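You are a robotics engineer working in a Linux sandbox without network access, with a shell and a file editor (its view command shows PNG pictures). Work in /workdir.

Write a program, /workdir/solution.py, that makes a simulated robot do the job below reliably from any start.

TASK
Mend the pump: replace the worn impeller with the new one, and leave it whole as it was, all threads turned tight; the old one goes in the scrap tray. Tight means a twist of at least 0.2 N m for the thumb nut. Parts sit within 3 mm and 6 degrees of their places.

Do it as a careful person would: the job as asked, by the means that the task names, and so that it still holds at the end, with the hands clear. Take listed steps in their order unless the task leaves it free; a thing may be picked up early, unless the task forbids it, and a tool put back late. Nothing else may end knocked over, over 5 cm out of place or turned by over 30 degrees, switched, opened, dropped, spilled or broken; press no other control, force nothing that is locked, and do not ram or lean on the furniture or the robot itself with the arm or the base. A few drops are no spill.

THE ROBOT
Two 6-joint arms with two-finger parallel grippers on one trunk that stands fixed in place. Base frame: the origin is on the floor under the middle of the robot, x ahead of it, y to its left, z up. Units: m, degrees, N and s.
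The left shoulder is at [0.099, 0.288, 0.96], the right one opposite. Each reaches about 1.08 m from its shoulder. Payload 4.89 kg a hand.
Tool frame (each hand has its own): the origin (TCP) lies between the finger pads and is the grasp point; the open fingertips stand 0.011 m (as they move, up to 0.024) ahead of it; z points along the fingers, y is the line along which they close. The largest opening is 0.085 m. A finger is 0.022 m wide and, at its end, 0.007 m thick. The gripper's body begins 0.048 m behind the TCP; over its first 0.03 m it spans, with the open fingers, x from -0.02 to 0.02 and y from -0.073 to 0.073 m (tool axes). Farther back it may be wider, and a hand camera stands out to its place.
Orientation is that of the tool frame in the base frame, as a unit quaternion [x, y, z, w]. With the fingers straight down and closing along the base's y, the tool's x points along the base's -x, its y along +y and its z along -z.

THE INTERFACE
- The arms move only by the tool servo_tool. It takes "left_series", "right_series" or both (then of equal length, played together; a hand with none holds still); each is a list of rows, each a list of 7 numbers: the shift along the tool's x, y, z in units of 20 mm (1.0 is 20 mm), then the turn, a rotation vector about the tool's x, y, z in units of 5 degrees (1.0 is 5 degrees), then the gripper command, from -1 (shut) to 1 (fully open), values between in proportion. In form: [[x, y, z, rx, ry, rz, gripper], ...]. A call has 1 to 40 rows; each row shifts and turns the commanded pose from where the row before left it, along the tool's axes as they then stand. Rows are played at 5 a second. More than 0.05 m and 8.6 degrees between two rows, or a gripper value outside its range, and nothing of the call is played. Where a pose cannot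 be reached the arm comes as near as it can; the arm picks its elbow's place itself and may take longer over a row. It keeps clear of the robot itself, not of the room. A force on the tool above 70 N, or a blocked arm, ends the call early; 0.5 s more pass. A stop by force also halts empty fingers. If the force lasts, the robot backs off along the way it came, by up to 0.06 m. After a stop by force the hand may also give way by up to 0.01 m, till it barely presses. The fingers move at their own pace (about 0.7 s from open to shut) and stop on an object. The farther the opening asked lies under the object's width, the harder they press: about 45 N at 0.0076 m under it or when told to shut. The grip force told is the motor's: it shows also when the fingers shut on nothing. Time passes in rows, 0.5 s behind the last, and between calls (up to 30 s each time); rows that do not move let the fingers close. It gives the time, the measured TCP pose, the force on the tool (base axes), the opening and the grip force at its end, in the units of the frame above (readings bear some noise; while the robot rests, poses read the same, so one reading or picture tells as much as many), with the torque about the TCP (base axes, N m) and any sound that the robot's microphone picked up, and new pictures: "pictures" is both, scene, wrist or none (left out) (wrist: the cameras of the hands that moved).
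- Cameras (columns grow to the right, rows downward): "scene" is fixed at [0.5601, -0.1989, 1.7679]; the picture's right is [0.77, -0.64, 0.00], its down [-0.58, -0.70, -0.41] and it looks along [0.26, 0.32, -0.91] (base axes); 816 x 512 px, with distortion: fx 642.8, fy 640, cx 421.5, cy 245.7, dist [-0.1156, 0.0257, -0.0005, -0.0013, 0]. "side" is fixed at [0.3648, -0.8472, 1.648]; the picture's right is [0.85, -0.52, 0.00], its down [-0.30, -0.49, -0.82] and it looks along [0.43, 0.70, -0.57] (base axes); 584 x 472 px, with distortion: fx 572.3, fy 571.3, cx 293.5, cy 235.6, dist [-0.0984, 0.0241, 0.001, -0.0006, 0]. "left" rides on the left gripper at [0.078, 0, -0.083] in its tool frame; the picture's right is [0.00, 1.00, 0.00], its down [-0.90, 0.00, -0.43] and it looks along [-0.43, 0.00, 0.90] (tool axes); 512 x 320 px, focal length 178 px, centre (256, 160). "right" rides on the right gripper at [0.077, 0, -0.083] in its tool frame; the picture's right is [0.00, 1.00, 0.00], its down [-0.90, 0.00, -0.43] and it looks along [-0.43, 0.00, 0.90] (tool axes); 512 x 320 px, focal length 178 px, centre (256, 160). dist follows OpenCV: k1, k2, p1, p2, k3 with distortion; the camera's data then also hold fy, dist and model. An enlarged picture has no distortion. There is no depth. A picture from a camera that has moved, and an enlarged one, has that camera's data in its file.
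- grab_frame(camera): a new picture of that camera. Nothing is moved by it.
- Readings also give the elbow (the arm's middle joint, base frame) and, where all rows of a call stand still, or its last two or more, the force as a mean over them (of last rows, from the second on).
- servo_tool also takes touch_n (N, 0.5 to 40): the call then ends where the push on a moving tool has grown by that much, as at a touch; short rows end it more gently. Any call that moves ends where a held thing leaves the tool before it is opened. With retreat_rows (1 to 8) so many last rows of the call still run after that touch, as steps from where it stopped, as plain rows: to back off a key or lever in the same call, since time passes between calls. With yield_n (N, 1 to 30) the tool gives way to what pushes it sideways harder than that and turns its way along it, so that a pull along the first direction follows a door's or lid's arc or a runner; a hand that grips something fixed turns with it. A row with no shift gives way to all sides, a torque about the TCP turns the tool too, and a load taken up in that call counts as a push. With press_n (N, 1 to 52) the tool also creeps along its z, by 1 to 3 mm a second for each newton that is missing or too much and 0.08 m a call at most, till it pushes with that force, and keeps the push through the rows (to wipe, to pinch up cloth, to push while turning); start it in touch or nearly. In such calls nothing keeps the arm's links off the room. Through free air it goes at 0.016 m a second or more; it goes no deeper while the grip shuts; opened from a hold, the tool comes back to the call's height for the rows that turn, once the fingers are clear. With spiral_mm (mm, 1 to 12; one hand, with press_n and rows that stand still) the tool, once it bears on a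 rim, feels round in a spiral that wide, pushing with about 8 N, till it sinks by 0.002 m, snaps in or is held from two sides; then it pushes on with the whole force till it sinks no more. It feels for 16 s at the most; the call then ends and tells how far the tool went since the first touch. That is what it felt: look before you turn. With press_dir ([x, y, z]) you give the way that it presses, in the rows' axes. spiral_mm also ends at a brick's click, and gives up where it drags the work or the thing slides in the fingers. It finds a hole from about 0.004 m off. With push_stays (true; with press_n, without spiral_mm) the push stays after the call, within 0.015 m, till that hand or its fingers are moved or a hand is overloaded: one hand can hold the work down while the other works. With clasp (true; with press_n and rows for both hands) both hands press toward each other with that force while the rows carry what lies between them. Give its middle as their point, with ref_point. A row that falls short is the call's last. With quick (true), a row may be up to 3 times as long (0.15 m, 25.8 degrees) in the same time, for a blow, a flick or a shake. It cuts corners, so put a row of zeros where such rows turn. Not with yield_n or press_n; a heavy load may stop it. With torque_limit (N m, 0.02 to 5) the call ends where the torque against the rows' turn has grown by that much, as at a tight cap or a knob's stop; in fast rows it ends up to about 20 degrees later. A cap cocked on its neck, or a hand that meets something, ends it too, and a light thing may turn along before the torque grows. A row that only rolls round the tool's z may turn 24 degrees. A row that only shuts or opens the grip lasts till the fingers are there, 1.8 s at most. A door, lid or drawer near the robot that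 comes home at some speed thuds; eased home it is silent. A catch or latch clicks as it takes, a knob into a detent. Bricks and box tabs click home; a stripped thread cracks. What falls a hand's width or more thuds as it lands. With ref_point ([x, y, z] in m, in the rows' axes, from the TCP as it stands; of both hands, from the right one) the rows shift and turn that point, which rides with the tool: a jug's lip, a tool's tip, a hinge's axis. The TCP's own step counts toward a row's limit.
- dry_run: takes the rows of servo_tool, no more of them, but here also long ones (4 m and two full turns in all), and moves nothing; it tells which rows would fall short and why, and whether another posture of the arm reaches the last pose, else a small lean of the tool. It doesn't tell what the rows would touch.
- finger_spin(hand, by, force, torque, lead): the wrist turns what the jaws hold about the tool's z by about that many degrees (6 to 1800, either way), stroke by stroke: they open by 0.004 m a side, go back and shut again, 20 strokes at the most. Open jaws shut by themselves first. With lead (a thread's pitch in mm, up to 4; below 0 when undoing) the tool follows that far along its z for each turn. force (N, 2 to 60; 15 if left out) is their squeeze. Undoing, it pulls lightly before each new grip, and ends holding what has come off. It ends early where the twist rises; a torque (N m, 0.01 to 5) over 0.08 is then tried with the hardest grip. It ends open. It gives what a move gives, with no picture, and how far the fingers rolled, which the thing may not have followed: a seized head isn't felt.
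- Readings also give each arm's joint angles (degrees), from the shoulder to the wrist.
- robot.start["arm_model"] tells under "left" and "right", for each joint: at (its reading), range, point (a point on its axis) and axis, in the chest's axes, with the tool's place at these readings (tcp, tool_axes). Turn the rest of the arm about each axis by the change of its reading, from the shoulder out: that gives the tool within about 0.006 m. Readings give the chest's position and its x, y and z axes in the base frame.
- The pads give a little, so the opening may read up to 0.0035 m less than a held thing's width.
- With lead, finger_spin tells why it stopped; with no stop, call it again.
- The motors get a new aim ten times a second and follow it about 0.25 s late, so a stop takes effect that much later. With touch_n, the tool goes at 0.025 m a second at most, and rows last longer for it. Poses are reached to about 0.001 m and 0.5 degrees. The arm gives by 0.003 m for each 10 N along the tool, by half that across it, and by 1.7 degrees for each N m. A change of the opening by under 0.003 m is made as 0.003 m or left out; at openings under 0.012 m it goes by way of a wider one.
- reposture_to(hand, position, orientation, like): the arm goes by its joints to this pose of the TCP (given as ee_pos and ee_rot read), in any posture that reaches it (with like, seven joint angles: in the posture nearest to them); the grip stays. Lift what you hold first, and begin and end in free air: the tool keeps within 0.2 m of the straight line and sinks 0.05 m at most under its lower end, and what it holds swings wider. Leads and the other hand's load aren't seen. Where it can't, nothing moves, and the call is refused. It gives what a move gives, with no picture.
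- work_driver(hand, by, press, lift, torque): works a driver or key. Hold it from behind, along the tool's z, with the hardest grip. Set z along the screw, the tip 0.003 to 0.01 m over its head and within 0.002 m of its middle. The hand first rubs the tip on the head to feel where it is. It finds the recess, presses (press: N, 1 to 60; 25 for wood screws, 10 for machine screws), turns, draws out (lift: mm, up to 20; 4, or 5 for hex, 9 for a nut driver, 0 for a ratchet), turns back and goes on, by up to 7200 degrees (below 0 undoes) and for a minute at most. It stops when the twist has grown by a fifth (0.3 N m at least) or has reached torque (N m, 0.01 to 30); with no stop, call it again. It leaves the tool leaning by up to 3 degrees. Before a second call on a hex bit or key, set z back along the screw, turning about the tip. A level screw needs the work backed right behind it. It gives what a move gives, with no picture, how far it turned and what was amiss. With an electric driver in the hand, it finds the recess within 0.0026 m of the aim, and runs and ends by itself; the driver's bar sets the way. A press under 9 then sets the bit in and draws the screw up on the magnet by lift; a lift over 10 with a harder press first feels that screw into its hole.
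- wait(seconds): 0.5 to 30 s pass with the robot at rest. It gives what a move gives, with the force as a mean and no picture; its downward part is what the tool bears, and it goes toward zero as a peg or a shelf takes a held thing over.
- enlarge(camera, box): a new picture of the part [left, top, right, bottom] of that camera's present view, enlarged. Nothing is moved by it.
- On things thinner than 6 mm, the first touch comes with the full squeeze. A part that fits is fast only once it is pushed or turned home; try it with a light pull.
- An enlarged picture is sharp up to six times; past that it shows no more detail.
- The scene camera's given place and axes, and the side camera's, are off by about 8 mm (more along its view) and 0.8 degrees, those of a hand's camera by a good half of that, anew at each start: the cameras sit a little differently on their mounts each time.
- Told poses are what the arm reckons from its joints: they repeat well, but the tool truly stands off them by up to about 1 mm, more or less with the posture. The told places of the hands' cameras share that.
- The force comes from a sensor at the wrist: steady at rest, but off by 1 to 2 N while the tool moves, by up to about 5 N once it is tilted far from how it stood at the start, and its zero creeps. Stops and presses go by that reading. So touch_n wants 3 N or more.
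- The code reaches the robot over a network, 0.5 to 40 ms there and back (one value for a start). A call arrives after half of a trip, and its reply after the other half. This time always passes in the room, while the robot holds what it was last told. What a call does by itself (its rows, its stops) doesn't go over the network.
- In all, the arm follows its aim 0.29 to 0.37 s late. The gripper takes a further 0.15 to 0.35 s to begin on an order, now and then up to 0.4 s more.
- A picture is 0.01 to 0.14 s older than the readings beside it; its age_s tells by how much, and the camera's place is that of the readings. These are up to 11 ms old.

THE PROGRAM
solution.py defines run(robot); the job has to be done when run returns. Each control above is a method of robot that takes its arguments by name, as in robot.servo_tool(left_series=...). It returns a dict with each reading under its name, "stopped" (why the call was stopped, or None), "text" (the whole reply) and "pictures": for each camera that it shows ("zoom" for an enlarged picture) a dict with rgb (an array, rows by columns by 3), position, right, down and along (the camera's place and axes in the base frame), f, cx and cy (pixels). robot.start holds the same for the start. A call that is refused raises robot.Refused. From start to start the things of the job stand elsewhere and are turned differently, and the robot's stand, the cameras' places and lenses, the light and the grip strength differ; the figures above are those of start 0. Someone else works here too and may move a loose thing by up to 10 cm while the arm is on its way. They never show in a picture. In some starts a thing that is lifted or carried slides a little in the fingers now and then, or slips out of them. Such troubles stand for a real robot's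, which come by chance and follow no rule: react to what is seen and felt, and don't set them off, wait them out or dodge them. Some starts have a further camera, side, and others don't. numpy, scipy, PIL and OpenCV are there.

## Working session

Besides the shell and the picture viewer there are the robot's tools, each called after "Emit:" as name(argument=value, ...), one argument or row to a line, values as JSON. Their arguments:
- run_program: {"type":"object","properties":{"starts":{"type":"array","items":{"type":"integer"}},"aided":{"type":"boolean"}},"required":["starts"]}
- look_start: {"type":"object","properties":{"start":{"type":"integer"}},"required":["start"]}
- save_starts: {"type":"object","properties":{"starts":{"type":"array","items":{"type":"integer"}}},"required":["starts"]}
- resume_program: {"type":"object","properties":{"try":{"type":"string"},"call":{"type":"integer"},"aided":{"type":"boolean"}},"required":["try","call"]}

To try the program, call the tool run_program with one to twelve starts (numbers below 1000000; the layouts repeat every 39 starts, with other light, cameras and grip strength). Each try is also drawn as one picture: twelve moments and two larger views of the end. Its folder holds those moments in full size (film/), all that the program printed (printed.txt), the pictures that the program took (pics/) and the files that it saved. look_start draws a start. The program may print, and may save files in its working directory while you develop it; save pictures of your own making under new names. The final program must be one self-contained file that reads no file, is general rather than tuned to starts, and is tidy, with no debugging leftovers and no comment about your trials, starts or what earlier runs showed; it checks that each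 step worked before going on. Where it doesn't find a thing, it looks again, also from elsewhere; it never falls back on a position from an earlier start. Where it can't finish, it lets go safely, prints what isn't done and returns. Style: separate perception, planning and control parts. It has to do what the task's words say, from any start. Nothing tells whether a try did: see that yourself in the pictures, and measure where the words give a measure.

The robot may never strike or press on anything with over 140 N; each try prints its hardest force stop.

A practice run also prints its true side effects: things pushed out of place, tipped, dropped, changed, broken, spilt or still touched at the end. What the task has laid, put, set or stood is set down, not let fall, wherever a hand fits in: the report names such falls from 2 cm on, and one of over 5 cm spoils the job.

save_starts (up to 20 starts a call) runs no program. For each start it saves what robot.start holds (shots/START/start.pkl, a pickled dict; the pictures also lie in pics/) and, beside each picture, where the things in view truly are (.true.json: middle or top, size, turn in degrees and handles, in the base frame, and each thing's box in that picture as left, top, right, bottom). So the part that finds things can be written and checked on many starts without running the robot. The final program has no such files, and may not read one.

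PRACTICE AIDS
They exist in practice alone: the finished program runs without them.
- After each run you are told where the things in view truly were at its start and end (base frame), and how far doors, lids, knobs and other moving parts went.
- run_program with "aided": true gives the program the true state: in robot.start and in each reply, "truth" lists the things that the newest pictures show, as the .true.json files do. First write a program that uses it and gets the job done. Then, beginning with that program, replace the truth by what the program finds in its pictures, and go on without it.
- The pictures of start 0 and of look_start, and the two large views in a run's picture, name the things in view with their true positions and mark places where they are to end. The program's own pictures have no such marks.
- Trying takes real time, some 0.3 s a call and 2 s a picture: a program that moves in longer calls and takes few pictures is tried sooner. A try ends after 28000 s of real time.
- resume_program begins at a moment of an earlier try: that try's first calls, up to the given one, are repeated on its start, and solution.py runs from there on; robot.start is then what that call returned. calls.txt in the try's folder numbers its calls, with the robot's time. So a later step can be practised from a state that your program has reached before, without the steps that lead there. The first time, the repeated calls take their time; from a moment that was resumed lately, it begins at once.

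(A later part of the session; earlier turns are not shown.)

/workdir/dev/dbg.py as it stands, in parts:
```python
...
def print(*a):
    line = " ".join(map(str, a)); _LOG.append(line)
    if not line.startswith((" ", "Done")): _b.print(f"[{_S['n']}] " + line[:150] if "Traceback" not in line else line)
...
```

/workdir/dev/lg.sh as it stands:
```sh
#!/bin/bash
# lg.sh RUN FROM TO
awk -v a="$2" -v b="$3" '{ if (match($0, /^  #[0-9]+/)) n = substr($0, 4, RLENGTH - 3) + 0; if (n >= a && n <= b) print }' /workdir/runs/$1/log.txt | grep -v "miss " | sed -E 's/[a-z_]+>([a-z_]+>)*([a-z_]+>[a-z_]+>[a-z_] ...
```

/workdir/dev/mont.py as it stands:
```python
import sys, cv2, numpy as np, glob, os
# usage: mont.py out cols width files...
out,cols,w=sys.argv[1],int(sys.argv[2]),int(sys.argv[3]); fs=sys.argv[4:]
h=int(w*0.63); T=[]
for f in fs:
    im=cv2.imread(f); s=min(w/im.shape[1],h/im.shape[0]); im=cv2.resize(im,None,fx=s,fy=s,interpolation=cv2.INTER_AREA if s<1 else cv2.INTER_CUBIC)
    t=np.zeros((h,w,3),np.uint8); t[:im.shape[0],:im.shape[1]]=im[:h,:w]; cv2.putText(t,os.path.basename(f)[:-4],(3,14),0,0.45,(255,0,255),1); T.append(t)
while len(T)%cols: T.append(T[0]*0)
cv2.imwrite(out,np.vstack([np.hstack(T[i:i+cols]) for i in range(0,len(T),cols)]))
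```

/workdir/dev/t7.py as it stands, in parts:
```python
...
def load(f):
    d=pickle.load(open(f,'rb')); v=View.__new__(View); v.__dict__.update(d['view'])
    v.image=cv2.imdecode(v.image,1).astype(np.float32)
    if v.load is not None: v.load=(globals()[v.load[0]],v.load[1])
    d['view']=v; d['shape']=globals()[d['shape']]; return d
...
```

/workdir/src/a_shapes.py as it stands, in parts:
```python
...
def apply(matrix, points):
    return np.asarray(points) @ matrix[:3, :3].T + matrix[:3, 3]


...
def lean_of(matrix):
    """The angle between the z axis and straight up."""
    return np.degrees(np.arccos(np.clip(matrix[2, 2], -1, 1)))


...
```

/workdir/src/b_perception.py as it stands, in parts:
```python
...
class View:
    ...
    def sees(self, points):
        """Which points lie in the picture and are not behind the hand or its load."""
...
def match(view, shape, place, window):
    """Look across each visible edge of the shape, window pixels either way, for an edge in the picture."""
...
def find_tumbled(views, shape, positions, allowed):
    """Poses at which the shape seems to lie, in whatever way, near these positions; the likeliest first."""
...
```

```bash
cd /workdir && dev/lg.sh 017_start47 230 303 200 | grep -v -E "^  #[0-9]+ t" | head -70; echo; dev/lg.sh 017_start47 429 470 200 | grep -v -E "^  #[0-9]+ t"
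```

```text
  #230 enlarge {'camera': 'right', 'box': [186, 140, 323, 225]} take>grasp>view
    grasp WORN_IMPELLER [ 0.   0.3 -0.7  0.  -0.1 -0.1] share 0.83
  #235 enlarge {'camera': 'right', 'box': [160, 86, 350, 205]} approach>sight>view
      truth worn impeller [0.904, -0.232, 0.824] yaw -180.0 tilt 1 foot [0.81, 0.838]
      truth seal grease jar [1.255, -0.43, 0.75] yaw -90.0 tilt 0 foot [0.725, 0.775]
    find TRAY guess [ 903.9 -231.   724.7   -0.    -0.   -90.3] -> [ 905.1 -229.7  724.8   -0.     0.   -90.2] share 0.93 (0.4s)
Setback: the worn impeller was let go for the test.
Looking for the worn impeller.
  #242 grab_frame {'camera': 'right'} seek>sightings>view
      truth worn impeller [0.912, -0.231, 0.743] yaw -180.0 tilt 0 foot [0.729, 0.757]
  #243 enlarge {'camera': 'right', 'box': [124, 44, 386, 208]} seek>sightings>view
    find WORN_IMPELLER guess [ 922.4 -230.4  724.7    0.     0.   -89.8] -> [ 911.8 -230.7  725.5    0.     0.   -90.4] share 0.67 (1.4s)
  #246 enlarge {'camera': 'right', 'box': [170, 118, 338, 223]} seek>inspect>view
  #248 enlarge {'camera': 'right', 'box': [170, 117, 339, 223]} seek>inspect>view
    tumbled WORN_IMPELLER 2 places -> None share [0, 0] (4.4s)
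    find WORN_IMPELLER guess [885.5 210.2 776.5   0.    0.   -0.2] -> None share 0.00 (0.1s)
    tumbled WORN_IMPELLER 31 places -> None share [0] (5.4s)
  #251 grab_frame {'camera': 'scene'} sightings>spot_from_afar>view
    find WORN_IMPELLER guess [ 922.4 -230.4  724.7    0.     0.   -89.8] -> [ 913.2 -233.4  725.     0.    -0.   -89.3] share 0.69 (2.5s)
  #252 grab_frame {'camera': 'side'} sightings>spot_from_afar>view
    find WORN_IMPELLER guess [ 922.4 -230.4  724.7    0.     0.   -89.8] -> [ 912.  -240.7  724.5   -0.     0.   -91.6] share 0.66 (1.9s)
  #254 enlarge {'camera': 'right', 'box': [172, 118, 339, 223]} seek>inspect>view
  #256 enlarge {'camera': 'right', 'box': [170, 117, 339, 222]} seek>inspect>view
    tumbled WORN_IMPELLER 2 places -> None share [0, 0] (3.6s)
  #258 enlarge {'camera': 'right', 'box': [172, 117, 340, 222]} seek>inspect>view
  #260 enlarge {'camera': 'right', 'box': [171, 116, 339, 222]} seek>inspect>view
    tumbled WORN_IMPELLER 2 places -> None share [0, 0] (4.3s)
  #263 grab_frame {'camera': 'right'} seek>sightings>view
  #264 enlarge {'camera': 'right', 'box': [138, 42, 401, 206]} seek>sightings>view
    find WORN_IMPELLER guess [ 922.4 -230.4  724.7    0.     0.   -89.8] -> [ 912.9 -231.4  725.2    0.    -0.   -89.5] share 0.69 (1.0s)
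  #266 enlarge {'camera': 'right', 'box': [173, 117, 340, 222]} seek>inspect>view
  #268 enlarge {'camera': 'right', 'box': [171, 117, 339, 222]} seek>inspect>view
    tumbled WORN_IMPELLER 2 places -> None share [0, 0] (4.0s)
    find WORN_IMPELLER guess [885.5 210.2 776.5   0.    0.   -0.2] -> None share 0.00 (0.2s)
    tumbled WORN_IMPELLER 33 places -> None share [0] (4.6s)
  #271 grab_frame {'camera': 'right'} seek>sightings>view
  #272 enlarge {'camera': 'right', 'box': [124, 44, 387, 208]} seek>sightings>view
    find WORN_IMPELLER guess [ 922.4 -230.4  724.7    0.     0.   -89.8] -> [ 913.2 -229.4  725.4   -0.     0.   -91. ] share 0.70 (1.1s)
  #274 enlarge {'camera': 'right', 'box': [170, 118, 338, 223]} seek>inspect>view
  #276 enlarge {'camera': 'right', 'box': [170, 117, 338, 222]} seek>inspect>view
    tumbled WORN_IMPELLER 2 places -> None share [0, 0] (4.0s)
    find WORN_IMPELLER guess [885.5 210.2 776.5   0.    0.   -0.2] -> None share 0.00 (0.1s)
    tumbled WORN_IMPELLER 29 places -> None share [0] (4.2s)
  #279 grab_frame {'camera': 'right'} seek>sightings>view
  #280 enlarge {'camera': 'right', 'box': [124, 44, 386, 208]} seek>sightings>view
    find WORN_IMPELLER guess [ 922.4 -230.4  724.7    0.     0.   -89.8] -> [ 914.3 -230.5  726.5   -0.    -0.   -89.6] share 0.70 (1.4s)
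  #282 enlarge {'camera': 'right', 'box': [170, 118, 339, 224]} seek>inspect>view
  #284 enlarge {'camera': 'right', 'box': [169, 118, 338, 223]} seek>inspect>view
    tumbled WORN_IMPELLER 2 places -> None share [0, 0] (4.2s)
    find WORN_IMPELLER guess [885.5 210.2 776.5   0.    0.   -0.2] -> None share 0.00 (0.1s)
    tumbled WORN_IMPELLER 30 places -> None share [0] (4.7s)
  #288 grab_frame {'camera': 'left'} seek>sightings>view
  #289 enlarge {'camera': 'left', 'box': [131, 72, 376, 225]} seek>sightings>view
    find WORN_IMPELLER guess [ 922.4 -230.4  724.7    0.     0.   -89.8] -> [ 913.2 -235.6  725.     0.     0.   -89.1] share 0.52 (0.6s)
  #292 enlarge {'camera': 'right', 'box': [169, 120, 339, 226]} seek>inspect>view
  #294 enlarge {'camera': 'right', 'box': [171, 118, 340, 223]} seek>inspect>view
    tumbled WORN_IMPELLER 2 places -> None share [0, 0] (4.0s)
    find WORN_IMPELLER guess [885.5 210.2 776.5   0.    0.   -0.2] -> None share 0.00 (0.3s)
    tumbled WORN_IMPELLER 46 places -> None share [0] (8.7s)
  #297 grab_frame {'camera': 'right'} seek>sightings>view
      truth tee rail [0.855, -0.805, 0.75] yaw -90.0 tilt 0 foot [0.725, 0.775]
  #298 enlarge {'camera': 'right', 'box': [123, 43, 387, 208]} seek>sightings>view
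    find WORN_IMPELLER guess [ 922.4 -230.4  724.7    0.     0.   -89.8] -> [ 913.8 -226.2  726.2    0.     0.   -89.4] share 0.69 (0.8s)
  #300 enlarge {'camera': 'right', 'box': [171, 117, 339, 222]} seek>inspect>view
  #302 enlarge {'camera': 'right', 'box': [170, 117, 338, 222]} seek>inspect>view
    tumbled WORN_IMPELLER 2 places -> None share [0, 0] (4.3s)
    find WORN_IMPELLER guess [885.5 210.2 776.5   0.    0.   -0.2] -> None share 0.00 (0.1s)
    tumbled WORN_IMPELLER 26 places -> None share [0] (4.0s)
Setback: the worn impeller is not to be found.
Looking for the worn impeller.

Looking for the worn impeller.
  #432 grab_frame {'camera': 'right'} seek>sightings>view
  #433 enlarge {'camera': 'right', 'box': [124, 43, 386, 207]} seek>sightings>view
    find WORN_IMPELLER guess [ 922.4 -230.4  724.7    0.     0.   -89.8] -> [ 912.8 -230.4  725.8   -0.    -0.   -90. ] share 0.69 (1.3s)
  #435 enlarge {'camera': 'right', 'box': [170, 118, 338, 223]} seek>inspect>view
  #437 enlarge {'camera': 'right', 'box': [170, 118, 338, 223]} seek>inspect>view
    tumbled WORN_IMPELLER 2 places -> None share [0, 0] (4.2s)
    find WORN_IMPELLER guess [885.5 210.2 776.5   0.    0.   -0.2] -> None share 0.00 (0.1s)
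    tumbled WORN_IMPELLER 31 places -> None share [0] (5.3s)
  #440 grab_frame {'camera': 'scene'} sightings>spot_from_afar>view
    find WORN_IMPELLER guess [ 922.4 -230.4  724.7    0.     0.   -89.8] -> [ 913.2 -233.3  725.     0.    -0.   -89.2] share 0.69 (2.6s)
  #441 grab_frame {'camera': 'side'} sightings>spot_from_afar>view
    find WORN_IMPELLER guess [ 922.4 -230.4  724.7    0.     0.   -89.8] -> [ 912.  -240.6  724.5   -0.     0.   -91.9] share 0.65 (1.8s)
  #443 enlarge {'camera': 'right', 'box': [169, 120, 338, 225]} seek>inspect>view
  #445 enlarge {'camera': 'right', 'box': [169, 118, 339, 224]} seek>inspect>view
    tumbled WORN_IMPELLER 2 places -> (([ 912.8, -230.5,  742.5]), 'lean', 0, [-0.0, -0.0, 1.0]) share [0.79, 0.83] (4.5s)
  #449 enlarge {'camera': 'right', 'box': [196, 114, 315, 189]} approach>sight>view
    find WORN_IMPELLER guess [ 912.8 -230.4  728.5    0.     0.     0.5] -> [ 912.5 -230.6  728.5   -0.    -0.     0.4] share 0.85 (0.3s)
  #452 enlarge {'camera': 'right', 'box': [186, 140, 324, 226]} take>grasp>view
    grasp WORN_IMPELLER [ 0.4 -0.  -0.2  0.1 -0.4 -0. ] share 0.80
  #457 enlarge {'camera': 'right', 'box': [159, 88, 350, 207]} approach>sight>view
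      truth worn impeller [0.904, -0.231, 0.823] yaw 180.0 tilt 0 foot [0.809, 0.837]
    find TRAY guess [ 905.1 -229.7  724.8   -0.    -0.   -90.2] -> [ 904.8 -230.1  724.9   -0.     0.   -90.2] share 0.92 (0.4s)
  #459 enlarge {'camera': 'right', 'box': [182, 138, 327, 229]} check_hold>view_of_load>view
      truth worn impeller [0.904, -0.231, 0.798] yaw 180.0 tilt 0 foot [0.784, 0.812]
    held WORN_IMPELLER at [-0.2  0.  40.7] change [-0.4 -0.4 -0.1 -0.  -0.6 -0.2] share 0.76 (3.8s)
  #464 enlarge {'camera': 'right', 'box': [194, 115, 313, 189]} set_down>sight>view
      truth worn impeller [0.905, -0.23, 0.743] yaw -180.0 tilt 0 foot [0.729, 0.757]
    find WORN_IMPELLER guess [ 904.8 -230.1  728.9    0.     0.     0. ] -> [ 905.3 -229.7  728.8    0.    -0.    -0. ] share 0.86 (0.3s)
  #465 enlarge {'camera': 'right', 'box': [149, 89, 357, 219]} scrap>sight>view
    find TRAY guess [ 904.8 -230.1  724.9   -0.    -0.   -90.2] -> [ 904.9 -232.3  724.9   -0.     0.   -89.9] share 0.95 (0.4s)
Done: put the worn impeller in the scrap tray.
  #469 enlarge {'camera': 'left', 'box': [200, 114, 315, 186]} approach>sight>view
    find NEW_IMPELLER guess [896.8  68.2 724.7   0.    0.   46.3] -> [897.4  68.4 724.8  -0.   -0.   46.7] share 0.84 (0.2s)
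```

```bash
cd /workdir && cat > dev/t18.py <<'E'
# regression set for find_tumbled, with truth from the logs
from t7 import *
import re,collections,ast
NAMES={'NUT':'thumb nut','COVER':'pump cover','PLATE':'inlet plate','WORN_IMPELLER':'worn impeller','NEW_IMPELLER':'new impeller'}
def cases(run):
    tr=[];n=0
    for l in open(f'/workdir/runs/{run}/log.txt'):
        m=re.match(r'  #(\d+)',l)
        if m:n=int(m[1])
        m=re.match(r'      truth (.*?) (\[.*?\]) yaw (\S+) tilt (\S+) foot',l)
        if m and m[4]!='None': tr.append((n,m[1],np.array(ast.literal_eval(m[2])),float(m[4])))
    G=collections.OrderedDict()
    for f in sorted(glob.glob(f'/workdir/runs/{run}/v*tumbled*.pkl')):
        d=pickle.load(open(f,'rb')); call=int(os.path.basename(f)[1:].split('_')[0])
        G.setdefault((call,d['shape'],'inspect' in d['stack'],len(d['more'][0])),[]).append(f)
    out=[]
    for (call,sh,insp,_),fs in G.items():
        c=np.mean(pickle.load(open(fs[0],'rb'))['more'][0],0)
        t=[x for x in tr if x[0]<=call and x[1].startswith(NAMES[sh])]
        if sh=='NUT': t=[x for x in t if norm(x[2][:2]-c[:2])<(0.03 if insp else 0.25)]
        out.append(dict(run=run,call=call,shape=sh,insp=insp,files=fs,centre=c,truth=t[-1][2:] if t else None))
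    return out
if __name__=='__main__':
    C=[]
    for r in sorted(glob.glob('/workdir/runs/01[6-9]*')+glob.glob('/workdir/runs/0[2-9]*')):
        seen=collections.Counter()
        for c in cases(os.path.basename(r)):
            key=(c['shape'],c['insp'],None if c['truth'] is None else tuple(c['truth'][0].round(2)),tuple(c['centre'][:2].round(2)))
            seen[key]+=1
            if seen[key]<=2: C.append(c)
    pickle.dump(C,open('/workdir/dev/cases.pkl','wb'))
    for c in C: print(c['run'],c['call'],c['shape'],c['insp'],len(c['files']),c['centre'],c['truth'])
    print(len(C))
E
cd dev && python3 t18.py; grep -h "truth" ../runs/017_start41/log.txt | awk '{print $2,$3}' | sort | uniq -c
```

```text
016_start55 227 NEW_IMPELLER True 2 [0.85 0.03 0.73] (array([0.85, 0.03, 0.74]), 0.0)
016_start55 243 NEW_IMPELLER False 1 [0.84 0.13 0.75] (array([ 0.85, -0.06,  0.74]), 128.0)
016_start55 250 NEW_IMPELLER True 2 [0.89 0.19 0.75] (array([ 0.85, -0.06,  0.74]), 128.0)
016_start55 256 NEW_IMPELLER False 1 [0.83 0.24 0.74] (array([ 0.85, -0.06,  0.74]), 128.0)
016_start55 261 NEW_IMPELLER True 2 [0.8  0.27 0.73] (array([ 0.85, -0.06,  0.74]), 128.0)
016_start55 265 NEW_IMPELLER False 1 [0.82 0.03 0.74] (array([ 0.85, -0.06,  0.74]), 128.0)
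016_start55 271 NEW_IMPELLER True 2 [ 0.85 -0.06  0.72] (array([ 0.85, -0.06,  0.74]), 128.0)
016_start55 293 NEW_IMPELLER True 2 [ 0.81 -0.01  0.72] (array([ 0.81, -0.02,  0.74]), 0.0)
016_start55 300 NEW_IMPELLER True 2 [ 0.81 -0.02  0.72] (array([ 0.81, -0.02,  0.74]), 0.0)
016_start57 167 PLATE True 2 [0.75 0.   0.73] (array([0.74, 0.  , 0.74]), 0.0)
016_start57 338 NUT True 2 [0.75 0.4  0.72] (array([0.75, 0.4 , 0.73]), 0.0)
017_start41 82 NUT True 2 [0.77 0.29 0.72] (array([0.77, 0.29, 0.73]), 0.0)
017_start41 153 NUT True 2 [0.75 0.33 0.73] (array([0.75, 0.33, 0.74]), 42.0)
017_start41 169 NUT False 1 [0.77 0.16 0.74] (array([0.75, 0.33, 0.74]), 42.0)
017_start41 175 NUT True 2 [0.73 0.31 0.73] (array([0.75, 0.33, 0.74]), 42.0)
017_start41 196 NUT True 2 [ 0.75 -0.    0.72] (array([ 0.75, -0.  ,  0.73]), 0.0)
017_start41 279 WORN_IMPELLER True 2 [ 0.87 -0.28  0.74] (array([ 0.86, -0.28,  0.74]), 0.0)
017_start41 279 WORN_IMPELLER False 1 [ 0.86 -0.27  0.73] (array([ 0.86, -0.28,  0.74]), 0.0)
017_start41 287 WORN_IMPELLER True 2 [ 0.87 -0.28  0.74] (array([ 0.86, -0.28,  0.74]), 0.0)
017_start41 299 WORN_IMPELLER True 2 [ 0.87 -0.29  0.74] (array([ 0.86, -0.28,  0.74]), 0.0)
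017_start41 299 WORN_IMPELLER False 1 [ 0.86 -0.16  0.73] (array([ 0.86, -0.28,  0.74]), 0.0)
017_start41 307 WORN_IMPELLER True 2 [ 0.86 -0.28  0.74] (array([ 0.86, -0.28,  0.74]), 0.0)
017_start41 307 WORN_IMPELLER False 1 [ 0.86 -0.38  0.73] (array([ 0.86, -0.28,  0.74]), 0.0)
017_start41 315 WORN_IMPELLER True 2 [ 0.86 -0.28  0.74] (array([ 0.86, -0.28,  0.74]), 0.0)
017_start41 315 WORN_IMPELLER False 1 [ 0.77 -0.27  0.73] (array([ 0.86, -0.28,  0.74]), 0.0)
017_start41 325 WORN_IMPELLER True 2 [ 0.87 -0.29  0.74] (array([ 0.86, -0.28,  0.74]), 0.0)
017_start41 325 WORN_IMPELLER False 1 [0.86 0.06 0.74] (array([ 0.86, -0.28,  0.74]), 0.0)
017_start41 333 WORN_IMPELLER False 1 [ 0.87 -0.57  0.73] (array([ 0.86, -0.28,  0.74]), 0.0)
017_start41 342 WORN_IMPELLER False 1 [ 0.86 -0.27  0.73] (array([ 0.86, -0.28,  0.74]), 0.0)
017_start41 362 WORN_IMPELLER False 1 [ 0.86 -0.16  0.73] (array([ 0.86, -0.28,  0.74]), 0.0)
017_start41 370 WORN_IMPELLER False 1 [ 0.86 -0.38  0.73] (array([ 0.86, -0.28,  0.74]), 0.0)
017_start41 378 WORN_IMPELLER False 1 [ 0.77 -0.27  0.73] (array([ 0.86, -0.28,  0.74]), 0.0)
017_start41 388 WORN_IMPELLER False 1 [0.86 0.06 0.74] (array([ 0.86, -0.28,  0.74]), 0.0)
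017_start41 396 WORN_IMPELLER False 1 [ 0.87 -0.57  0.73] (array([ 0.86, -0.28,  0.74]), 0.0)
017_start41 539 NEW_IMPELLER True 2 [ 0.75 -0.1   0.72] (array([ 0.75, -0.1 ,  0.74]), 0.0)
017_start41 584 PLATE True 2 [0.84 0.22 0.78] (array([0.83, 0.22, 0.79]), 29.0)
017_start41 584 PLATE False 1 [0.83 0.2  0.74] (array([0.83, 0.22, 0.79]), 29.0)
017_start41 595 PLATE True 2 [0.83 0.19 0.78] (array([0.83, 0.22, 0.79]), 29.0)
017_start41 595 PLATE False 1 [0.84 0.28 0.74] (array([0.83, 0.22, 0.79]), 29.0)
017_start41 599 PLATE True 2 [0.83 0.21 0.78] (array([0.83, 0.22, 0.79]), 29.0)
017_start41 603 PLATE False 1 [0.83 0.11 0.74] (array([0.83, 0.22, 0.79]), 29.0)
017_start41 606 PLATE False 1 [0.76 0.2  0.74] (array([0.83, 0.22, 0.79]), 29.0)
017_start41 609 PLATE False 1 [0.83 0.45 0.74] (array([0.83, 0.22, 0.79]), 29.0)
017_start41 613 PLATE False 1 [ 0.84 -0.05  0.74] (array([0.83, 0.22, 0.79]), 29.0)
017_start41 623 PLATE True 2 [0.84 0.22 0.78] (array([0.83, 0.22, 0.79]), 29.0)
017_start41 623 PLATE False 1 [0.83 0.2  0.74] (array([0.83, 0.22, 0.79]), 29.0)
017_start41 634 PLATE True 2 [0.83 0.19 0.78] (array([0.83, 0.22, 0.79]), 29.0)
017_start41 634 PLATE False 1 [0.84 0.28 0.74] (array([0.83, 0.22, 0.79]), 29.0)
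017_start41 638 PLATE True 2 [0.83 0.21 0.78] (array([0.83, 0.22, 0.79]), 29.0)
017_start41 642 PLATE False 1 [0.83 0.11 0.74] (array([0.83, 0.22, 0.79]), 29.0)
017_start41 645 PLATE False 1 [0.76 0.2  0.74] (array([0.83, 0.22, 0.79]), 29.0)
017_start41 648 PLATE False 1 [0.83 0.45 0.74] (array([0.83, 0.22, 0.79]), 29.0)
017_start41 652 PLATE False 1 [ 0.84 -0.05  0.74] (array([0.83, 0.22, 0.79]), 29.0)
017_start41 684 PLATE True 2 [ 0.75 -0.1   0.72] (array([ 0.76, -0.06,  0.74]), 180.0)
017_start41 704 PLATE True 2 [ 0.75 -0.1   0.72] (array([ 0.73, -0.14,  0.74]), 180.0)
017_start41 724 PLATE True 2 [ 0.75 -0.1   0.72] (array([ 0.72, -0.14,  0.74]), 180.0)
017_start41 744 PLATE True 2 [ 0.75 -0.1   0.72] (array([ 0.72, -0.14,  0.74]), 180.0)
017_start42 148 COVER True 2 [0.77 0.49 0.74] (array([0.76, 0.49, 0.75]), 0.0)
017_start42 148 COVER False 1 [0.79 0.42 0.74] (array([0.76, 0.49, 0.75]), 0.0)
017_start42 152 COVER True 2 [0.77 0.49 0.74] (array([0.76, 0.49, 0.75]), 0.0)
017_start42 172 COVER False 1 [0.77 0.55 0.74] (array([0.76, 0.49, 0.75]), 0.0)
017_start42 180 COVER False 1 [0.77 0.32 0.75] (array([0.76, 0.49, 0.75]), 0.0)
017_start42 188 COVER False 1 [0.69 0.45 0.74] (array([0.76, 0.49, 0.75]), 0.0)
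017_start42 192 COVER False 1 [0.77 0.76 0.73] (array([0.76, 0.49, 0.75]), 0.0)
017_start42 200 COVER False 1 [0.79 0.17 0.74] (array([0.76, 0.49, 0.75]), 0.0)
017_start42 209 COVER False 1 [0.79 0.42 0.74] (array([0.76, 0.49, 0.75]), 0.0)
017_start42 233 COVER False 1 [0.77 0.55 0.74] (array([0.76, 0.49, 0.75]), 0.0)
017_start42 241 COVER False 1 [0.77 0.32 0.75] (array([0.76, 0.49, 0.75]), 0.0)
017_start42 249 COVER False 1 [0.69 0.45 0.74] (array([0.76, 0.49, 0.75]), 0.0)
017_start42 253 COVER False 1 [0.77 0.76 0.73] (array([0.76, 0.49, 0.75]), 0.0)
017_start42 261 COVER False 1 [0.79 0.17 0.74] (array([0.76, 0.49, 0.75]), 0.0)
017_start42 307 COVER True 2 [0.84 0.26 0.77] (array([0.76, 0.49, 0.75]), 0.0)
017_start43 82 NUT True 2 [0.79 0.25 0.72] (array([0.79, 0.25, 0.73]), 180.0)
017_start43 118 NUT True 2 [ 0.79 -0.04  0.72] (array([ 0.79, -0.04,  0.74]), 90.0)
017_start43 140 NUT True 2 [ 0.79 -0.04  0.72] (array([ 0.79, -0.04,  0.74]), 42.0)
017_start43 249 PLATE True 2 [0.9  0.3  0.72] (array([0.9 , 0.3 , 0.74]), 180.0)
017_start43 270 PLATE True 2 [0.72 0.11 0.72] (array([0.69, 0.06, 0.74]), 180.0)
017_start43 290 PLATE True 2 [0.72 0.06 0.72] (array([0.7 , 0.12, 0.74]), 180.0)
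017_start43 297 PLATE True 2 [0.71 0.12 0.72] (array([0.7 , 0.12, 0.74]), 180.0)
017_start43 318 PLATE True 2 [0.72 0.11 0.72] (array([0.7 , 0.07, 0.74]), 180.0)
017_start43 334 PLATE True 2 [0.7  0.07 0.72] (array([0.7 , 0.07, 0.74]), 180.0)
017_start43 355 PLATE True 2 [0.72 0.07 0.72] (array([0.69, 0.02, 0.74]), 0.0)
017_start43 399 WORN_IMPELLER True 2 [ 0.94 -0.11  0.74] (array([ 0.94, -0.11,  0.74]), 0.0)
017_start43 435 NEW_IMPELLER True 2 [ 0.83 -0.21  0.72] (array([ 0.83, -0.21,  0.74]), 0.0)
017_start43 457 NEW_IMPELLER True 2 [ 0.77 -0.14  0.72] (array([ 0.77, -0.14,  0.74]), 0.0)
017_start43 515 COVER False 1 [0.89 0.1  0.74] (array([0.72, 0.22, 0.75]), 0.0)
017_start43 523 COVER True 2 [0.71 0.22 0.74] (array([0.72, 0.22, 0.75]), 0.0)
017_start43 527 COVER True 2 [0.71 0.22 0.74] (array([0.72, 0.22, 0.75]), 0.0)
017_start43 534 COVER False 1 [0.87 0.23 0.75] (array([0.72, 0.22, 0.75]), 0.0)
017_start43 543 COVER False 1 [0.87 0.05 0.75] (array([0.72, 0.22, 0.75]), 0.0)
017_start43 556 COVER True 2 [0.89 0.11 0.77] (array([0.72, 0.22, 0.75]), 0.0)
017_start43 556 COVER False 1 [0.81 0.11 0.75] (array([0.72, 0.22, 0.75]), 0.0)
017_start43 560 COVER False 1 [0.87 0.39 0.74] (array([0.72, 0.22, 0.75]), 0.0)
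017_start43 564 COVER False 1 [ 0.87 -0.1   0.74] (array([0.72, 0.22, 0.75]), 0.0)
017_start43 569 COVER False 1 [0.89 0.1  0.74] (array([0.72, 0.22, 0.75]), 0.0)
017_start43 587 COVER False 1 [0.87 0.23 0.75] (array([0.72, 0.22, 0.75]), 0.0)
017_start43 596 COVER False 1 [0.87 0.05 0.75] (array([0.72, 0.22, 0.75]), 0.0)
017_start43 609 COVER True 2 [0.89 0.11 0.77] (array([0.72, 0.22, 0.75]), 0.0)
017_start43 609 COVER False 1 [0.81 0.11 0.75] (array([0.72, 0.22, 0.75]), 0.0)
017_start43 613 COVER False 1 [0.87 0.39 0.74] (array([0.72, 0.22, 0.75]), 0.0)
017_start43 617 COVER False 1 [ 0.87 -0.1   0.74] (array([0.72, 0.22, 0.75]), 0.0)
017_start43 654 COVER True 2 [0.89 0.13 0.77] (array([0.72, 0.22, 0.75]), 0.0)
017_start45 167 PLATE True 2 [0.67 0.41 0.72] (array([0.67, 0.41, 0.74]), 0.0)
017_start45 212 WORN_IMPELLER True 2 [ 0.72 -0.23  0.74] (array([ 0.72, -0.23,  0.74]), 0.0)
017_start45 254 NEW_IMPELLER True 2 [ 0.84 -0.11  0.72] (array([ 0.84, -0.11,  0.74]), 0.0)
017_start45 333 COVER False 1 [0.84 0.12 0.74] (array([1.01, 0.18, 0.75]), 138.0)
017_start45 345 COVER True 2 [0.83 0.1  0.77] (array([1.01, 0.18, 0.75]), 138.0)
017_start45 345 COVER False 1 [0.84 0.22 0.75] (array([1.01, 0.18, 0.75]), 138.0)
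017_start45 350 COVER False 1 [0.82 0.02 0.75] (array([1.01, 0.18, 0.75]), 138.0)
017_start45 355 COVER False 1 [0.76 0.12 0.74] (array([1.01, 0.18, 0.75]), 138.0)
017_start45 358 COVER False 1 [0.86 0.39 0.74] (array([1.01, 0.18, 0.75]), 138.0)
017_start45 362 COVER False 1 [ 0.84 -0.12  0.74] (array([1.01, 0.18, 0.75]), 138.0)
017_start45 369 COVER False 1 [0.84 0.12 0.74] (array([1.01, 0.18, 0.75]), 138.0)
017_start45 380 COVER True 2 [0.83 0.1  0.77] (array([1.01, 0.18, 0.75]), 138.0)
017_start45 380 COVER False 1 [0.84 0.22 0.75] (array([1.01, 0.18, 0.75]), 138.0)
017_start45 385 COVER False 1 [0.82 0.02 0.75] (array([1.01, 0.18, 0.75]), 138.0)
017_start45 390 COVER False 1 [0.76 0.12 0.74] (array([1.01, 0.18, 0.75]), 138.0)
017_start45 393 COVER False 1 [0.86 0.39 0.74] (array([1.01, 0.18, 0.75]), 138.0)
017_start45 397 COVER False 1 [ 0.84 -0.12  0.74] (array([1.01, 0.18, 0.75]), 138.0)
017_start45 450 COVER True 2 [0.83 0.11 0.77] (array([1.01, 0.18, 0.75]), 138.0)
017_start46 143 COVER False 1 [0.84 0.21 0.75] (array([1.07, 0.43, 0.75]), 0.0)
017_start46 152 COVER True 2 [1.07 0.44 0.72] (array([1.07, 0.43, 0.75]), 0.0)
017_start46 196 WORN_IMPELLER True 2 [0.8  0.06 0.75] (array([0.8 , 0.06, 0.75]), 16.0)
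017_start46 232 WORN_IMPELLER True 2 [ 0.76 -0.09  0.72] (array([ 0.76, -0.09,  0.74]), 0.0)
017_start46 277 NEW_IMPELLER True 2 [0.77 0.02 0.73] (array([0.77, 0.02, 0.74]), 0.0)
017_start46 318 PLATE True 2 [0.85 0.22 0.78] (array([0.83, 0.22, 0.79]), 29.0)
017_start46 318 PLATE False 1 [0.84 0.2  0.74] (array([0.83, 0.22, 0.79]), 29.0)
017_start46 326 PLATE True 2 [0.85 0.23 0.78] (array([0.83, 0.22, 0.79]), 29.0)
017_start46 330 PLATE True 2 [0.82 0.21 0.78] (array([0.83, 0.22, 0.79]), 29.0)
017_start46 347 PLATE True 2 [0.85 0.22 0.78] (array([0.83, 0.22, 0.79]), 29.0)
017_start46 347 PLATE False 1 [0.85 0.21 0.74] (array([0.83, 0.22, 0.79]), 29.0)
017_start46 352 PLATE True 2 [0.83 0.22 0.78] (array([0.83, 0.22, 0.79]), 29.0)
017_start46 359 PLATE True 2 [0.82 0.21 0.78] (array([0.83, 0.22, 0.79]), 29.0)
017_start46 372 PLATE False 1 [0.85 0.21 0.74] (array([0.83, 0.22, 0.79]), 29.0)
017_start46 376 PLATE True 2 [0.83 0.22 0.78] (array([0.83, 0.22, 0.79]), 29.0)
017_start46 383 PLATE True 2 [0.85 0.23 0.78] (array([0.83, 0.22, 0.79]), 29.0)
017_start47 84 NUT True 2 [0.94 0.32 0.73] (array([0.94, 0.32, 0.73]), 0.0)
017_start47 101 NUT True 2 [0.94 0.32 0.73] (array([0.94, 0.32, 0.73]), 0.0)
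017_start47 248 WORN_IMPELLER True 2 [ 0.91 -0.23  0.74] (array([ 0.91, -0.23,  0.74]), 0.0)
017_start47 248 WORN_IMPELLER False 1 [ 0.91 -0.23  0.73] (array([ 0.91, -0.23,  0.74]), 0.0)
017_start47 256 WORN_IMPELLER True 2 [ 0.91 -0.23  0.74] (array([ 0.91, -0.23,  0.74]), 0.0)
017_start47 260 WORN_IMPELLER True 2 [ 0.91 -0.24  0.74] (array([ 0.91, -0.23,  0.74]), 0.0)
017_start47 268 WORN_IMPELLER False 1 [ 0.91 -0.1   0.73] (array([ 0.91, -0.23,  0.74]), 0.0)
017_start47 276 WORN_IMPELLER False 1 [ 0.92 -0.33  0.73] (array([ 0.91, -0.23,  0.74]), 0.0)
017_start47 284 WORN_IMPELLER False 1 [ 0.82 -0.23  0.73] (array([ 0.91, -0.23,  0.74]), 0.0)
017_start47 294 WORN_IMPELLER True 2 [ 0.91 -0.24  0.74] (array([ 0.91, -0.23,  0.74]), 0.0)
017_start47 294 WORN_IMPELLER False 1 [0.91 0.11 0.74] (array([ 0.91, -0.23,  0.74]), 0.0)
017_start47 302 WORN_IMPELLER False 1 [ 0.92 -0.52  0.73] (array([ 0.91, -0.23,  0.74]), 0.0)
017_start47 311 WORN_IMPELLER False 1 [ 0.91 -0.23  0.73] (array([ 0.91, -0.23,  0.74]), 0.0)
017_start47 331 WORN_IMPELLER False 1 [ 0.91 -0.1   0.73] (array([ 0.91, -0.23,  0.74]), 0.0)
017_start47 339 WORN_IMPELLER False 1 [ 0.92 -0.33  0.73] (array([ 0.91, -0.23,  0.74]), 0.0)
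017_start47 347 WORN_IMPELLER False 1 [ 0.82 -0.23  0.73] (array([ 0.91, -0.23,  0.74]), 0.0)
017_start47 357 WORN_IMPELLER False 1 [0.91 0.11 0.74] (array([ 0.91, -0.23,  0.74]), 0.0)
017_start47 365 WORN_IMPELLER False 1 [ 0.92 -0.52  0.73] (array([ 0.91, -0.23,  0.74]), 0.0)
017_start47 487 NEW_IMPELLER True 2 [0.87 0.22 0.76] (array([0.87, 0.22, 0.79]), 175.0)
017_start47 509 NEW_IMPELLER True 2 [ 0.79 -0.03  0.72] (array([ 0.75, -0.07,  0.74]), 128.0)
017_start47 512 NEW_IMPELLER False 1 [0.83 0.01 0.74] (array([ 0.75, -0.07,  0.74]), 128.0)
017_start47 516 NEW_IMPELLER True 2 [ 0.75 -0.07  0.72] (array([ 0.75, -0.07,  0.74]), 128.0)
017_start47 533 NEW_IMPELLER False 1 [ 0.79 -0.09  0.73] (array([ 0.75, -0.07,  0.74]), 129.0)
017_start47 538 NEW_IMPELLER True 2 [ 0.75 -0.07  0.72] (array([ 0.75, -0.07,  0.74]), 129.0)
017_start47 555 NEW_IMPELLER False 1 [ 0.79 -0.09  0.73] (array([ 0.75, -0.07,  0.74]), 129.0)
161
      1 hose clamps
     14 inlet plate
      1 leaflet [1.12,
      4 new impeller
      5 pump cover
      1 scrap tray
      1 seal grease
      1 tee rail
      9 thumb nut
      8 worn impeller
```

```bash
cd /workdir && cat > dev/t19.py <<'E'
# run the regression set
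from t7 import *
import multiprocessing as mp
cv2.setNumThreads(1)
C=pickle.load(open('/workdir/dev/cases.pkl','rb'))
def work(c):
    ds=[load(f) for f in c['files']]; views=[d['view'] for d in ds]; sh=ds[0]['shape']; pos=np.array(ds[0]['more'][0])
    t=time.process_time(); ps=list(islice(find_tumbled(views,sh,list(pos),lambda p:True),3)); t=time.process_time()-t
    tr=c['truth']; exp=False; kinds=[]
    if tr is not None:
        exp=(abs(pos[:,:2]-tr[0][:2]).max(1).min()<1.9*sh.radius) and all(v.sees(tr[0][None])[0] for v in views)
    for p in ps:
        ok=tr is not None and norm(apply(p,sh.middle)[:2]-tr[0][:2])<0.016
        kinds.append(('right' if abs(lean_of(p)-tr[1])<8 else 'LEAN') if ok else 'false')
    return c,exp,kinds,ps,t
if __name__=='__main__':
    sel=[c for c in C if all(a in f"{c['run']}:{c['call']}:{c['shape']}:{'insp' if c['insp'] else 'wide'}" for a in sys.argv[1:])]
    R=[];import collections;n=collections.Counter()
    with mp.Pool(2) as pool:
        for c,exp,kinds,ps,t in pool.imap(work,sel):
            good=(kinds[:1]==['right']) if c['insp'] else any(k!='false' for k in kinds)
            verdict='ok' if (good if exp else not kinds or good) else 'MISS' if exp else 'FALSE'
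            n[c['shape'],c['insp'],exp,verdict]+=1; R.append((c,exp,kinds,ps,verdict))
            if verdict!='ok': print(c['run'],c['call'],c['shape'],'insp' if c['insp'] else 'wide',verdict,kinds,[round(lean_of(p)) for p in ps],c['truth'],round(t,1),flush=True)
    for k in sorted(n): print(k,n[k])
    pickle.dump(R,open('/workdir/dev/results.pkl','wb'))
E
cd dev && export OMP_NUM_THREADS=1 OPENBLAS_NUM_THREADS=1 && time python3 t19.py
```

```text
016_start55 243 NEW_IMPELLER wide FALSE ['false'] [147] (array([ 0.85, -0.06,  0.74]), 128.0) 7.2
016_start55 256 NEW_IMPELLER wide FALSE ['false'] [178] (array([ 0.85, -0.06,  0.74]), 128.0) 6.6
017_start41 153 NUT insp MISS ['false'] [1] (array([0.75, 0.33, 0.74]), 42.0) 3.1
017_start41 169 NUT wide MISS ['false'] [2] (array([0.75, 0.33, 0.74]), 42.0) 3.7
017_start41 175 NUT insp MISS ['false'] [1] (array([0.75, 0.33, 0.74]), 42.0) 2.8
017_start41 279 WORN_IMPELLER insp MISS [] [] (array([ 0.86, -0.28,  0.74]), 0.0) 2.6
017_start41 279 WORN_IMPELLER wide MISS [] [] (array([ 0.86, -0.28,  0.74]), 0.0) 4.6
017_start41 287 WORN_IMPELLER insp MISS [] [] (array([ 0.86, -0.28,  0.74]), 0.0) 2.5
017_start41 299 WORN_IMPELLER insp MISS [] [] (array([ 0.86, -0.28,  0.74]), 0.0) 2.6
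017_start41 299 WORN_IMPELLER wide MISS [] [] (array([ 0.86, -0.28,  0.74]), 0.0) 3.9
017_start41 307 WORN_IMPELLER insp MISS [] [] (array([ 0.86, -0.28,  0.74]), 0.0) 2.6
017_start41 307 WORN_IMPELLER wide MISS [] [] (array([ 0.86, -0.28,  0.74]), 0.0) 3.7
017_start41 315 WORN_IMPELLER insp MISS [] [] (array([ 0.86, -0.28,  0.74]), 0.0) 2.7
017_start41 315 WORN_IMPELLER wide MISS [] [] (array([ 0.86, -0.28,  0.74]), 0.0) 3.9
017_start41 325 WORN_IMPELLER insp MISS [] [] (array([ 0.86, -0.28,  0.74]), 0.0) 2.6
017_start41 342 WORN_IMPELLER wide MISS [] [] (array([ 0.86, -0.28,  0.74]), 0.0) 4.6
017_start41 362 WORN_IMPELLER wide MISS [] [] (array([ 0.86, -0.28,  0.74]), 0.0) 3.9
017_start41 370 WORN_IMPELLER wide MISS [] [] (array([ 0.86, -0.28,  0.74]), 0.0) 3.7
017_start41 378 WORN_IMPELLER wide MISS [] [] (array([ 0.86, -0.28,  0.74]), 0.0) 3.8
017_start41 584 PLATE insp MISS [] [] (array([0.83, 0.22, 0.79]), 29.0) 4.8
017_start41 595 PLATE insp MISS [] [] (array([0.83, 0.22, 0.79]), 29.0) 5.2
017_start41 599 PLATE insp MISS [] [] (array([0.83, 0.22, 0.79]), 29.0) 5.0
017_start41 603 PLATE wide MISS [] [] (array([0.83, 0.22, 0.79]), 29.0) 2.0
017_start41 606 PLATE wide MISS [] [] (array([0.83, 0.22, 0.79]), 29.0) 0.9
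017_start41 623 PLATE insp MISS [] [] (array([0.83, 0.22, 0.79]), 29.0) 4.9
017_start41 623 PLATE wide MISS [] [] (array([0.83, 0.22, 0.79]), 29.0) 2.1
017_start41 634 PLATE insp MISS [] [] (array([0.83, 0.22, 0.79]), 29.0) 5.1
017_start41 638 PLATE insp MISS [] [] (array([0.83, 0.22, 0.79]), 29.0) 5.1
017_start41 642 PLATE wide MISS [] [] (array([0.83, 0.22, 0.79]), 29.0) 2.1
017_start41 645 PLATE wide MISS [] [] (array([0.83, 0.22, 0.79]), 29.0) 1.1
017_start42 148 COVER insp MISS [] [] (array([0.76, 0.49, 0.75]), 0.0) 10.6
017_start42 152 COVER insp MISS [] [] (array([0.76, 0.49, 0.75]), 0.0) 11.2
017_start42 172 COVER wide MISS [] [] (array([0.76, 0.49, 0.75]), 0.0) 5.1
017_start42 180 COVER wide MISS [] [] (array([0.76, 0.49, 0.75]), 0.0) 11.2
017_start42 188 COVER wide MISS [] [] (array([0.76, 0.49, 0.75]), 0.0) 6.4
017_start42 233 COVER wide MISS [] [] (array([0.76, 0.49, 0.75]), 0.0) 4.6
017_start42 241 COVER wide MISS [] [] (array([0.76, 0.49, 0.75]), 0.0) 11.3
017_start42 249 COVER wide MISS [] [] (array([0.76, 0.49, 0.75]), 0.0) 6.5
017_start42 307 COVER insp FALSE ['false'] [179] (array([0.76, 0.49, 0.75]), 0.0) 14.0
017_start43 515 COVER wide FALSE ['false'] [179] (array([0.72, 0.22, 0.75]), 0.0) 10.1
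017_start43 523 COVER insp MISS [] [] (array([0.72, 0.22, 0.75]), 0.0) 7.6
017_start43 527 COVER insp MISS [] [] (array([0.72, 0.22, 0.75]), 0.0) 8.1
017_start43 534 COVER wide MISS [] [] (array([0.72, 0.22, 0.75]), 0.0) 10.3
017_start43 543 COVER wide MISS ['false'] [178] (array([0.72, 0.22, 0.75]), 0.0) 10.3
017_start43 556 COVER insp FALSE ['false'] [179] (array([0.72, 0.22, 0.75]), 0.0) 14.2
017_start43 556 COVER wide MISS [] [] (array([0.72, 0.22, 0.75]), 0.0) 8.0
017_start43 569 COVER wide FALSE ['false'] [179] (array([0.72, 0.22, 0.75]), 0.0) 10.2
017_start43 587 COVER wide MISS [] [] (array([0.72, 0.22, 0.75]), 0.0) 9.6
017_start43 596 COVER wide MISS ['false'] [178] (array([0.72, 0.22, 0.75]), 0.0) 10.0
017_start43 609 COVER insp FALSE ['false'] [179] (array([0.72, 0.22, 0.75]), 0.0) 14.2
017_start43 609 COVER wide MISS [] [] (array([0.72, 0.22, 0.75]), 0.0) 7.9
017_start45 333 COVER wide MISS [] [] (array([1.01, 0.18, 0.75]), 138.0) 9.6
017_start45 345 COVER insp FALSE ['false'] [179] (array([1.01, 0.18, 0.75]), 138.0) 14.7
017_start45 345 COVER wide MISS [] [] (array([1.01, 0.18, 0.75]), 138.0) 12.5
017_start45 358 COVER wide MISS [] [] (array([1.01, 0.18, 0.75]), 138.0) 5.0
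017_start45 369 COVER wide MISS ['false'] [177] (array([1.01, 0.18, 0.75]), 138.0) 10.4
017_start45 380 COVER insp FALSE ['false'] [179] (array([1.01, 0.18, 0.75]), 138.0) 16.6
017_start45 380 COVER wide MISS [] [] (array([1.01, 0.18, 0.75]), 138.0) 13.8
017_start45 393 COVER wide MISS [] [] (array([1.01, 0.18, 0.75]), 138.0) 5.2
017_start45 450 COVER insp FALSE ['false'] [179] (array([1.01, 0.18, 0.75]), 138.0) 14.9
017_start46 143 COVER wide FALSE ['false'] [178] (array([1.07, 0.43, 0.75]), 0.0) 10.3
017_start46 318 PLATE insp MISS [] [] (array([0.83, 0.22, 0.79]), 29.0) 4.9
017_start46 318 PLATE wide MISS [] [] (array([0.83, 0.22, 0.79]), 29.0) 2.6
017_start46 326 PLATE insp MISS [] [] (array([0.83, 0.22, 0.79]), 29.0) 4.7
017_start46 330 PLATE insp FALSE ['LEAN'] [151] (array([0.83, 0.22, 0.79]), 29.0) 4.6
017_start46 347 PLATE insp MISS [] [] (array([0.83, 0.22, 0.79]), 29.0) 5.4
017_start46 352 PLATE insp MISS [] [] (array([0.83, 0.22, 0.79]), 29.0) 5.2
017_start46 359 PLATE insp MISS ['LEAN'] [150] (array([0.83, 0.22, 0.79]), 29.0) 6.1
017_start46 376 PLATE insp MISS [] [] (array([0.83, 0.22, 0.79]), 29.0) 5.4
017_start46 383 PLATE insp MISS [] [] (array([0.83, 0.22, 0.79]), 29.0) 6.3
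017_start47 248 WORN_IMPELLER insp MISS [] [] (array([ 0.91, -0.23,  0.74]), 0.0) 4.0
017_start47 248 WORN_IMPELLER wide MISS [] [] (array([ 0.91, -0.23,  0.74]), 0.0) 5.4
017_start47 256 WORN_IMPELLER insp MISS [] [] (array([ 0.91, -0.23,  0.74]), 0.0) 4.1
017_start47 260 WORN_IMPELLER insp MISS [] [] (array([ 0.91, -0.23,  0.74]), 0.0) 3.9
017_start47 268 WORN_IMPELLER wide MISS [] [] (array([ 0.91, -0.23,  0.74]), 0.0) 4.4
017_start47 276 WORN_IMPELLER wide MISS [] [] (array([ 0.91, -0.23,  0.74]), 0.0) 4.3
017_start47 284 WORN_IMPELLER wide MISS [] [] (array([ 0.91, -0.23,  0.74]), 0.0) 5.1
017_start47 294 WORN_IMPELLER insp MISS [] [] (array([ 0.91, -0.23,  0.74]), 0.0) 4.3
017_start47 311 WORN_IMPELLER wide MISS [] [] (array([ 0.91, -0.23,  0.74]), 0.0) 5.2
017_start47 331 WORN_IMPELLER wide MISS [] [] (array([ 0.91, -0.23,  0.74]), 0.0) 4.3
017_start47 339 WORN_IMPELLER wide MISS [] [] (array([ 0.91, -0.23,  0.74]), 0.0) 4.0
017_start47 347 WORN_IMPELLER wide MISS [] [] (array([ 0.91, -0.23,  0.74]), 0.0) 4.6
('COVER', False, False, 'FALSE') 3
('COVER', False, False, 'ok') 14
('COVER', False, True, 'MISS') 18
('COVER', False, True, 'ok') 2
('COVER', True, np.False_, 'FALSE') 6
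('COVER', True, np.False_, 'ok') 2
('COVER', True, True, 'MISS') 4
('NEW_IMPELLER', False, np.False_, 'FALSE') 2
('NEW_IMPELLER', False, True, 'ok') 4
('NEW_IMPELLER', True, np.False_, 'ok') 3
('NEW_IMPELLER', True, True, 'ok') 12
('NUT', False, True, 'MISS') 1
('NUT', True, True, 'MISS') 2
('NUT', True, True, 'ok') 8
('PLATE', False, False, 'ok') 4
('PLATE', False, True, 'MISS') 6
('PLATE', False, True, 'ok') 5
('PLATE', True, False, 'FALSE') 1
('PLATE', True, False, 'ok') 2
('PLATE', True, True, 'MISS') 13
('PLATE', True, True, 'ok') 11
('WORN_IMPELLER', False, np.False_, 'ok') 8
('WORN_IMPELLER', False, True, 'MISS') 16
('WORN_IMPELLER', True, True, 'MISS') 10
('WORN_IMPELLER', True, True, 'ok') 4
real	7m49.064s
user	15m20.974s
sys	0m6.133s
```

```bash
cd /workdir && ls runs/017_start46/o3[1-3]* runs/017_start41/o58* runs/017_start45/o33*  runs/017_start45/o34*; python3 dev/mont.py dev/m.png 3 600 runs/017_start46/o318*tumbled* runs/017_start46/o330*tumbled* runs/017_start41/o584*tumbled* runs/017_start45/o333*tumbled*
```

```text
runs/017_start41/o584_208_tumbledPLATE.jpg
runs/017_start41/o584_209_tumbledPLATE.jpg
runs/017_start41/o584_210_PLATE.jpg
runs/017_start41/o584_211_tumbledPLATE.jpg
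runs/017_start41/o587_212_PLATE.jpg
runs/017_start41/o588_213_PLATE.jpg
runs/017_start45/o333_074_COVER.jpg
runs/017_start45/o333_075_COVER.jpg
runs/017_start45/o333_076_tumbledCOVER.jpg
runs/017_start45/o336_077_COVER.jpg
runs/017_start45/o337_078_COVER.jpg
runs/017_start45/o340_079_COVER.jpg
runs/017_start45/o340_080_COVER.jpg
runs/017_start45/o345_081_tumbledCOVER.jpg
runs/017_start45/o345_082_tumbledCOVER.jpg
runs/017_start45/o345_083_tumbledCOVER.jpg
runs/017_start46/o313_074_PLATE.jpg
runs/017_start46/o318_075_tumbledPLATE.jpg
runs/017_start46/o318_076_tumbledPLATE.jpg
runs/017_start46/o318_077_PLATE.jpg
runs/017_start46/o318_078_tumbledPLATE.jpg
runs/017_start46/o321_079_PLATE.jpg
runs/017_start46/o322_080_PLATE.jpg
runs/017_start46/o326_081_tumbledPLATE.jpg
runs/017_start46/o326_082_tumbledPLATE.jpg
runs/017_start46/o330_083_tumbledPLATE.jpg
runs/017_start46/o330_084_tumbledPLATE.jpg
runs/017_start46/o333_085_retrievePLATE.jpg
```

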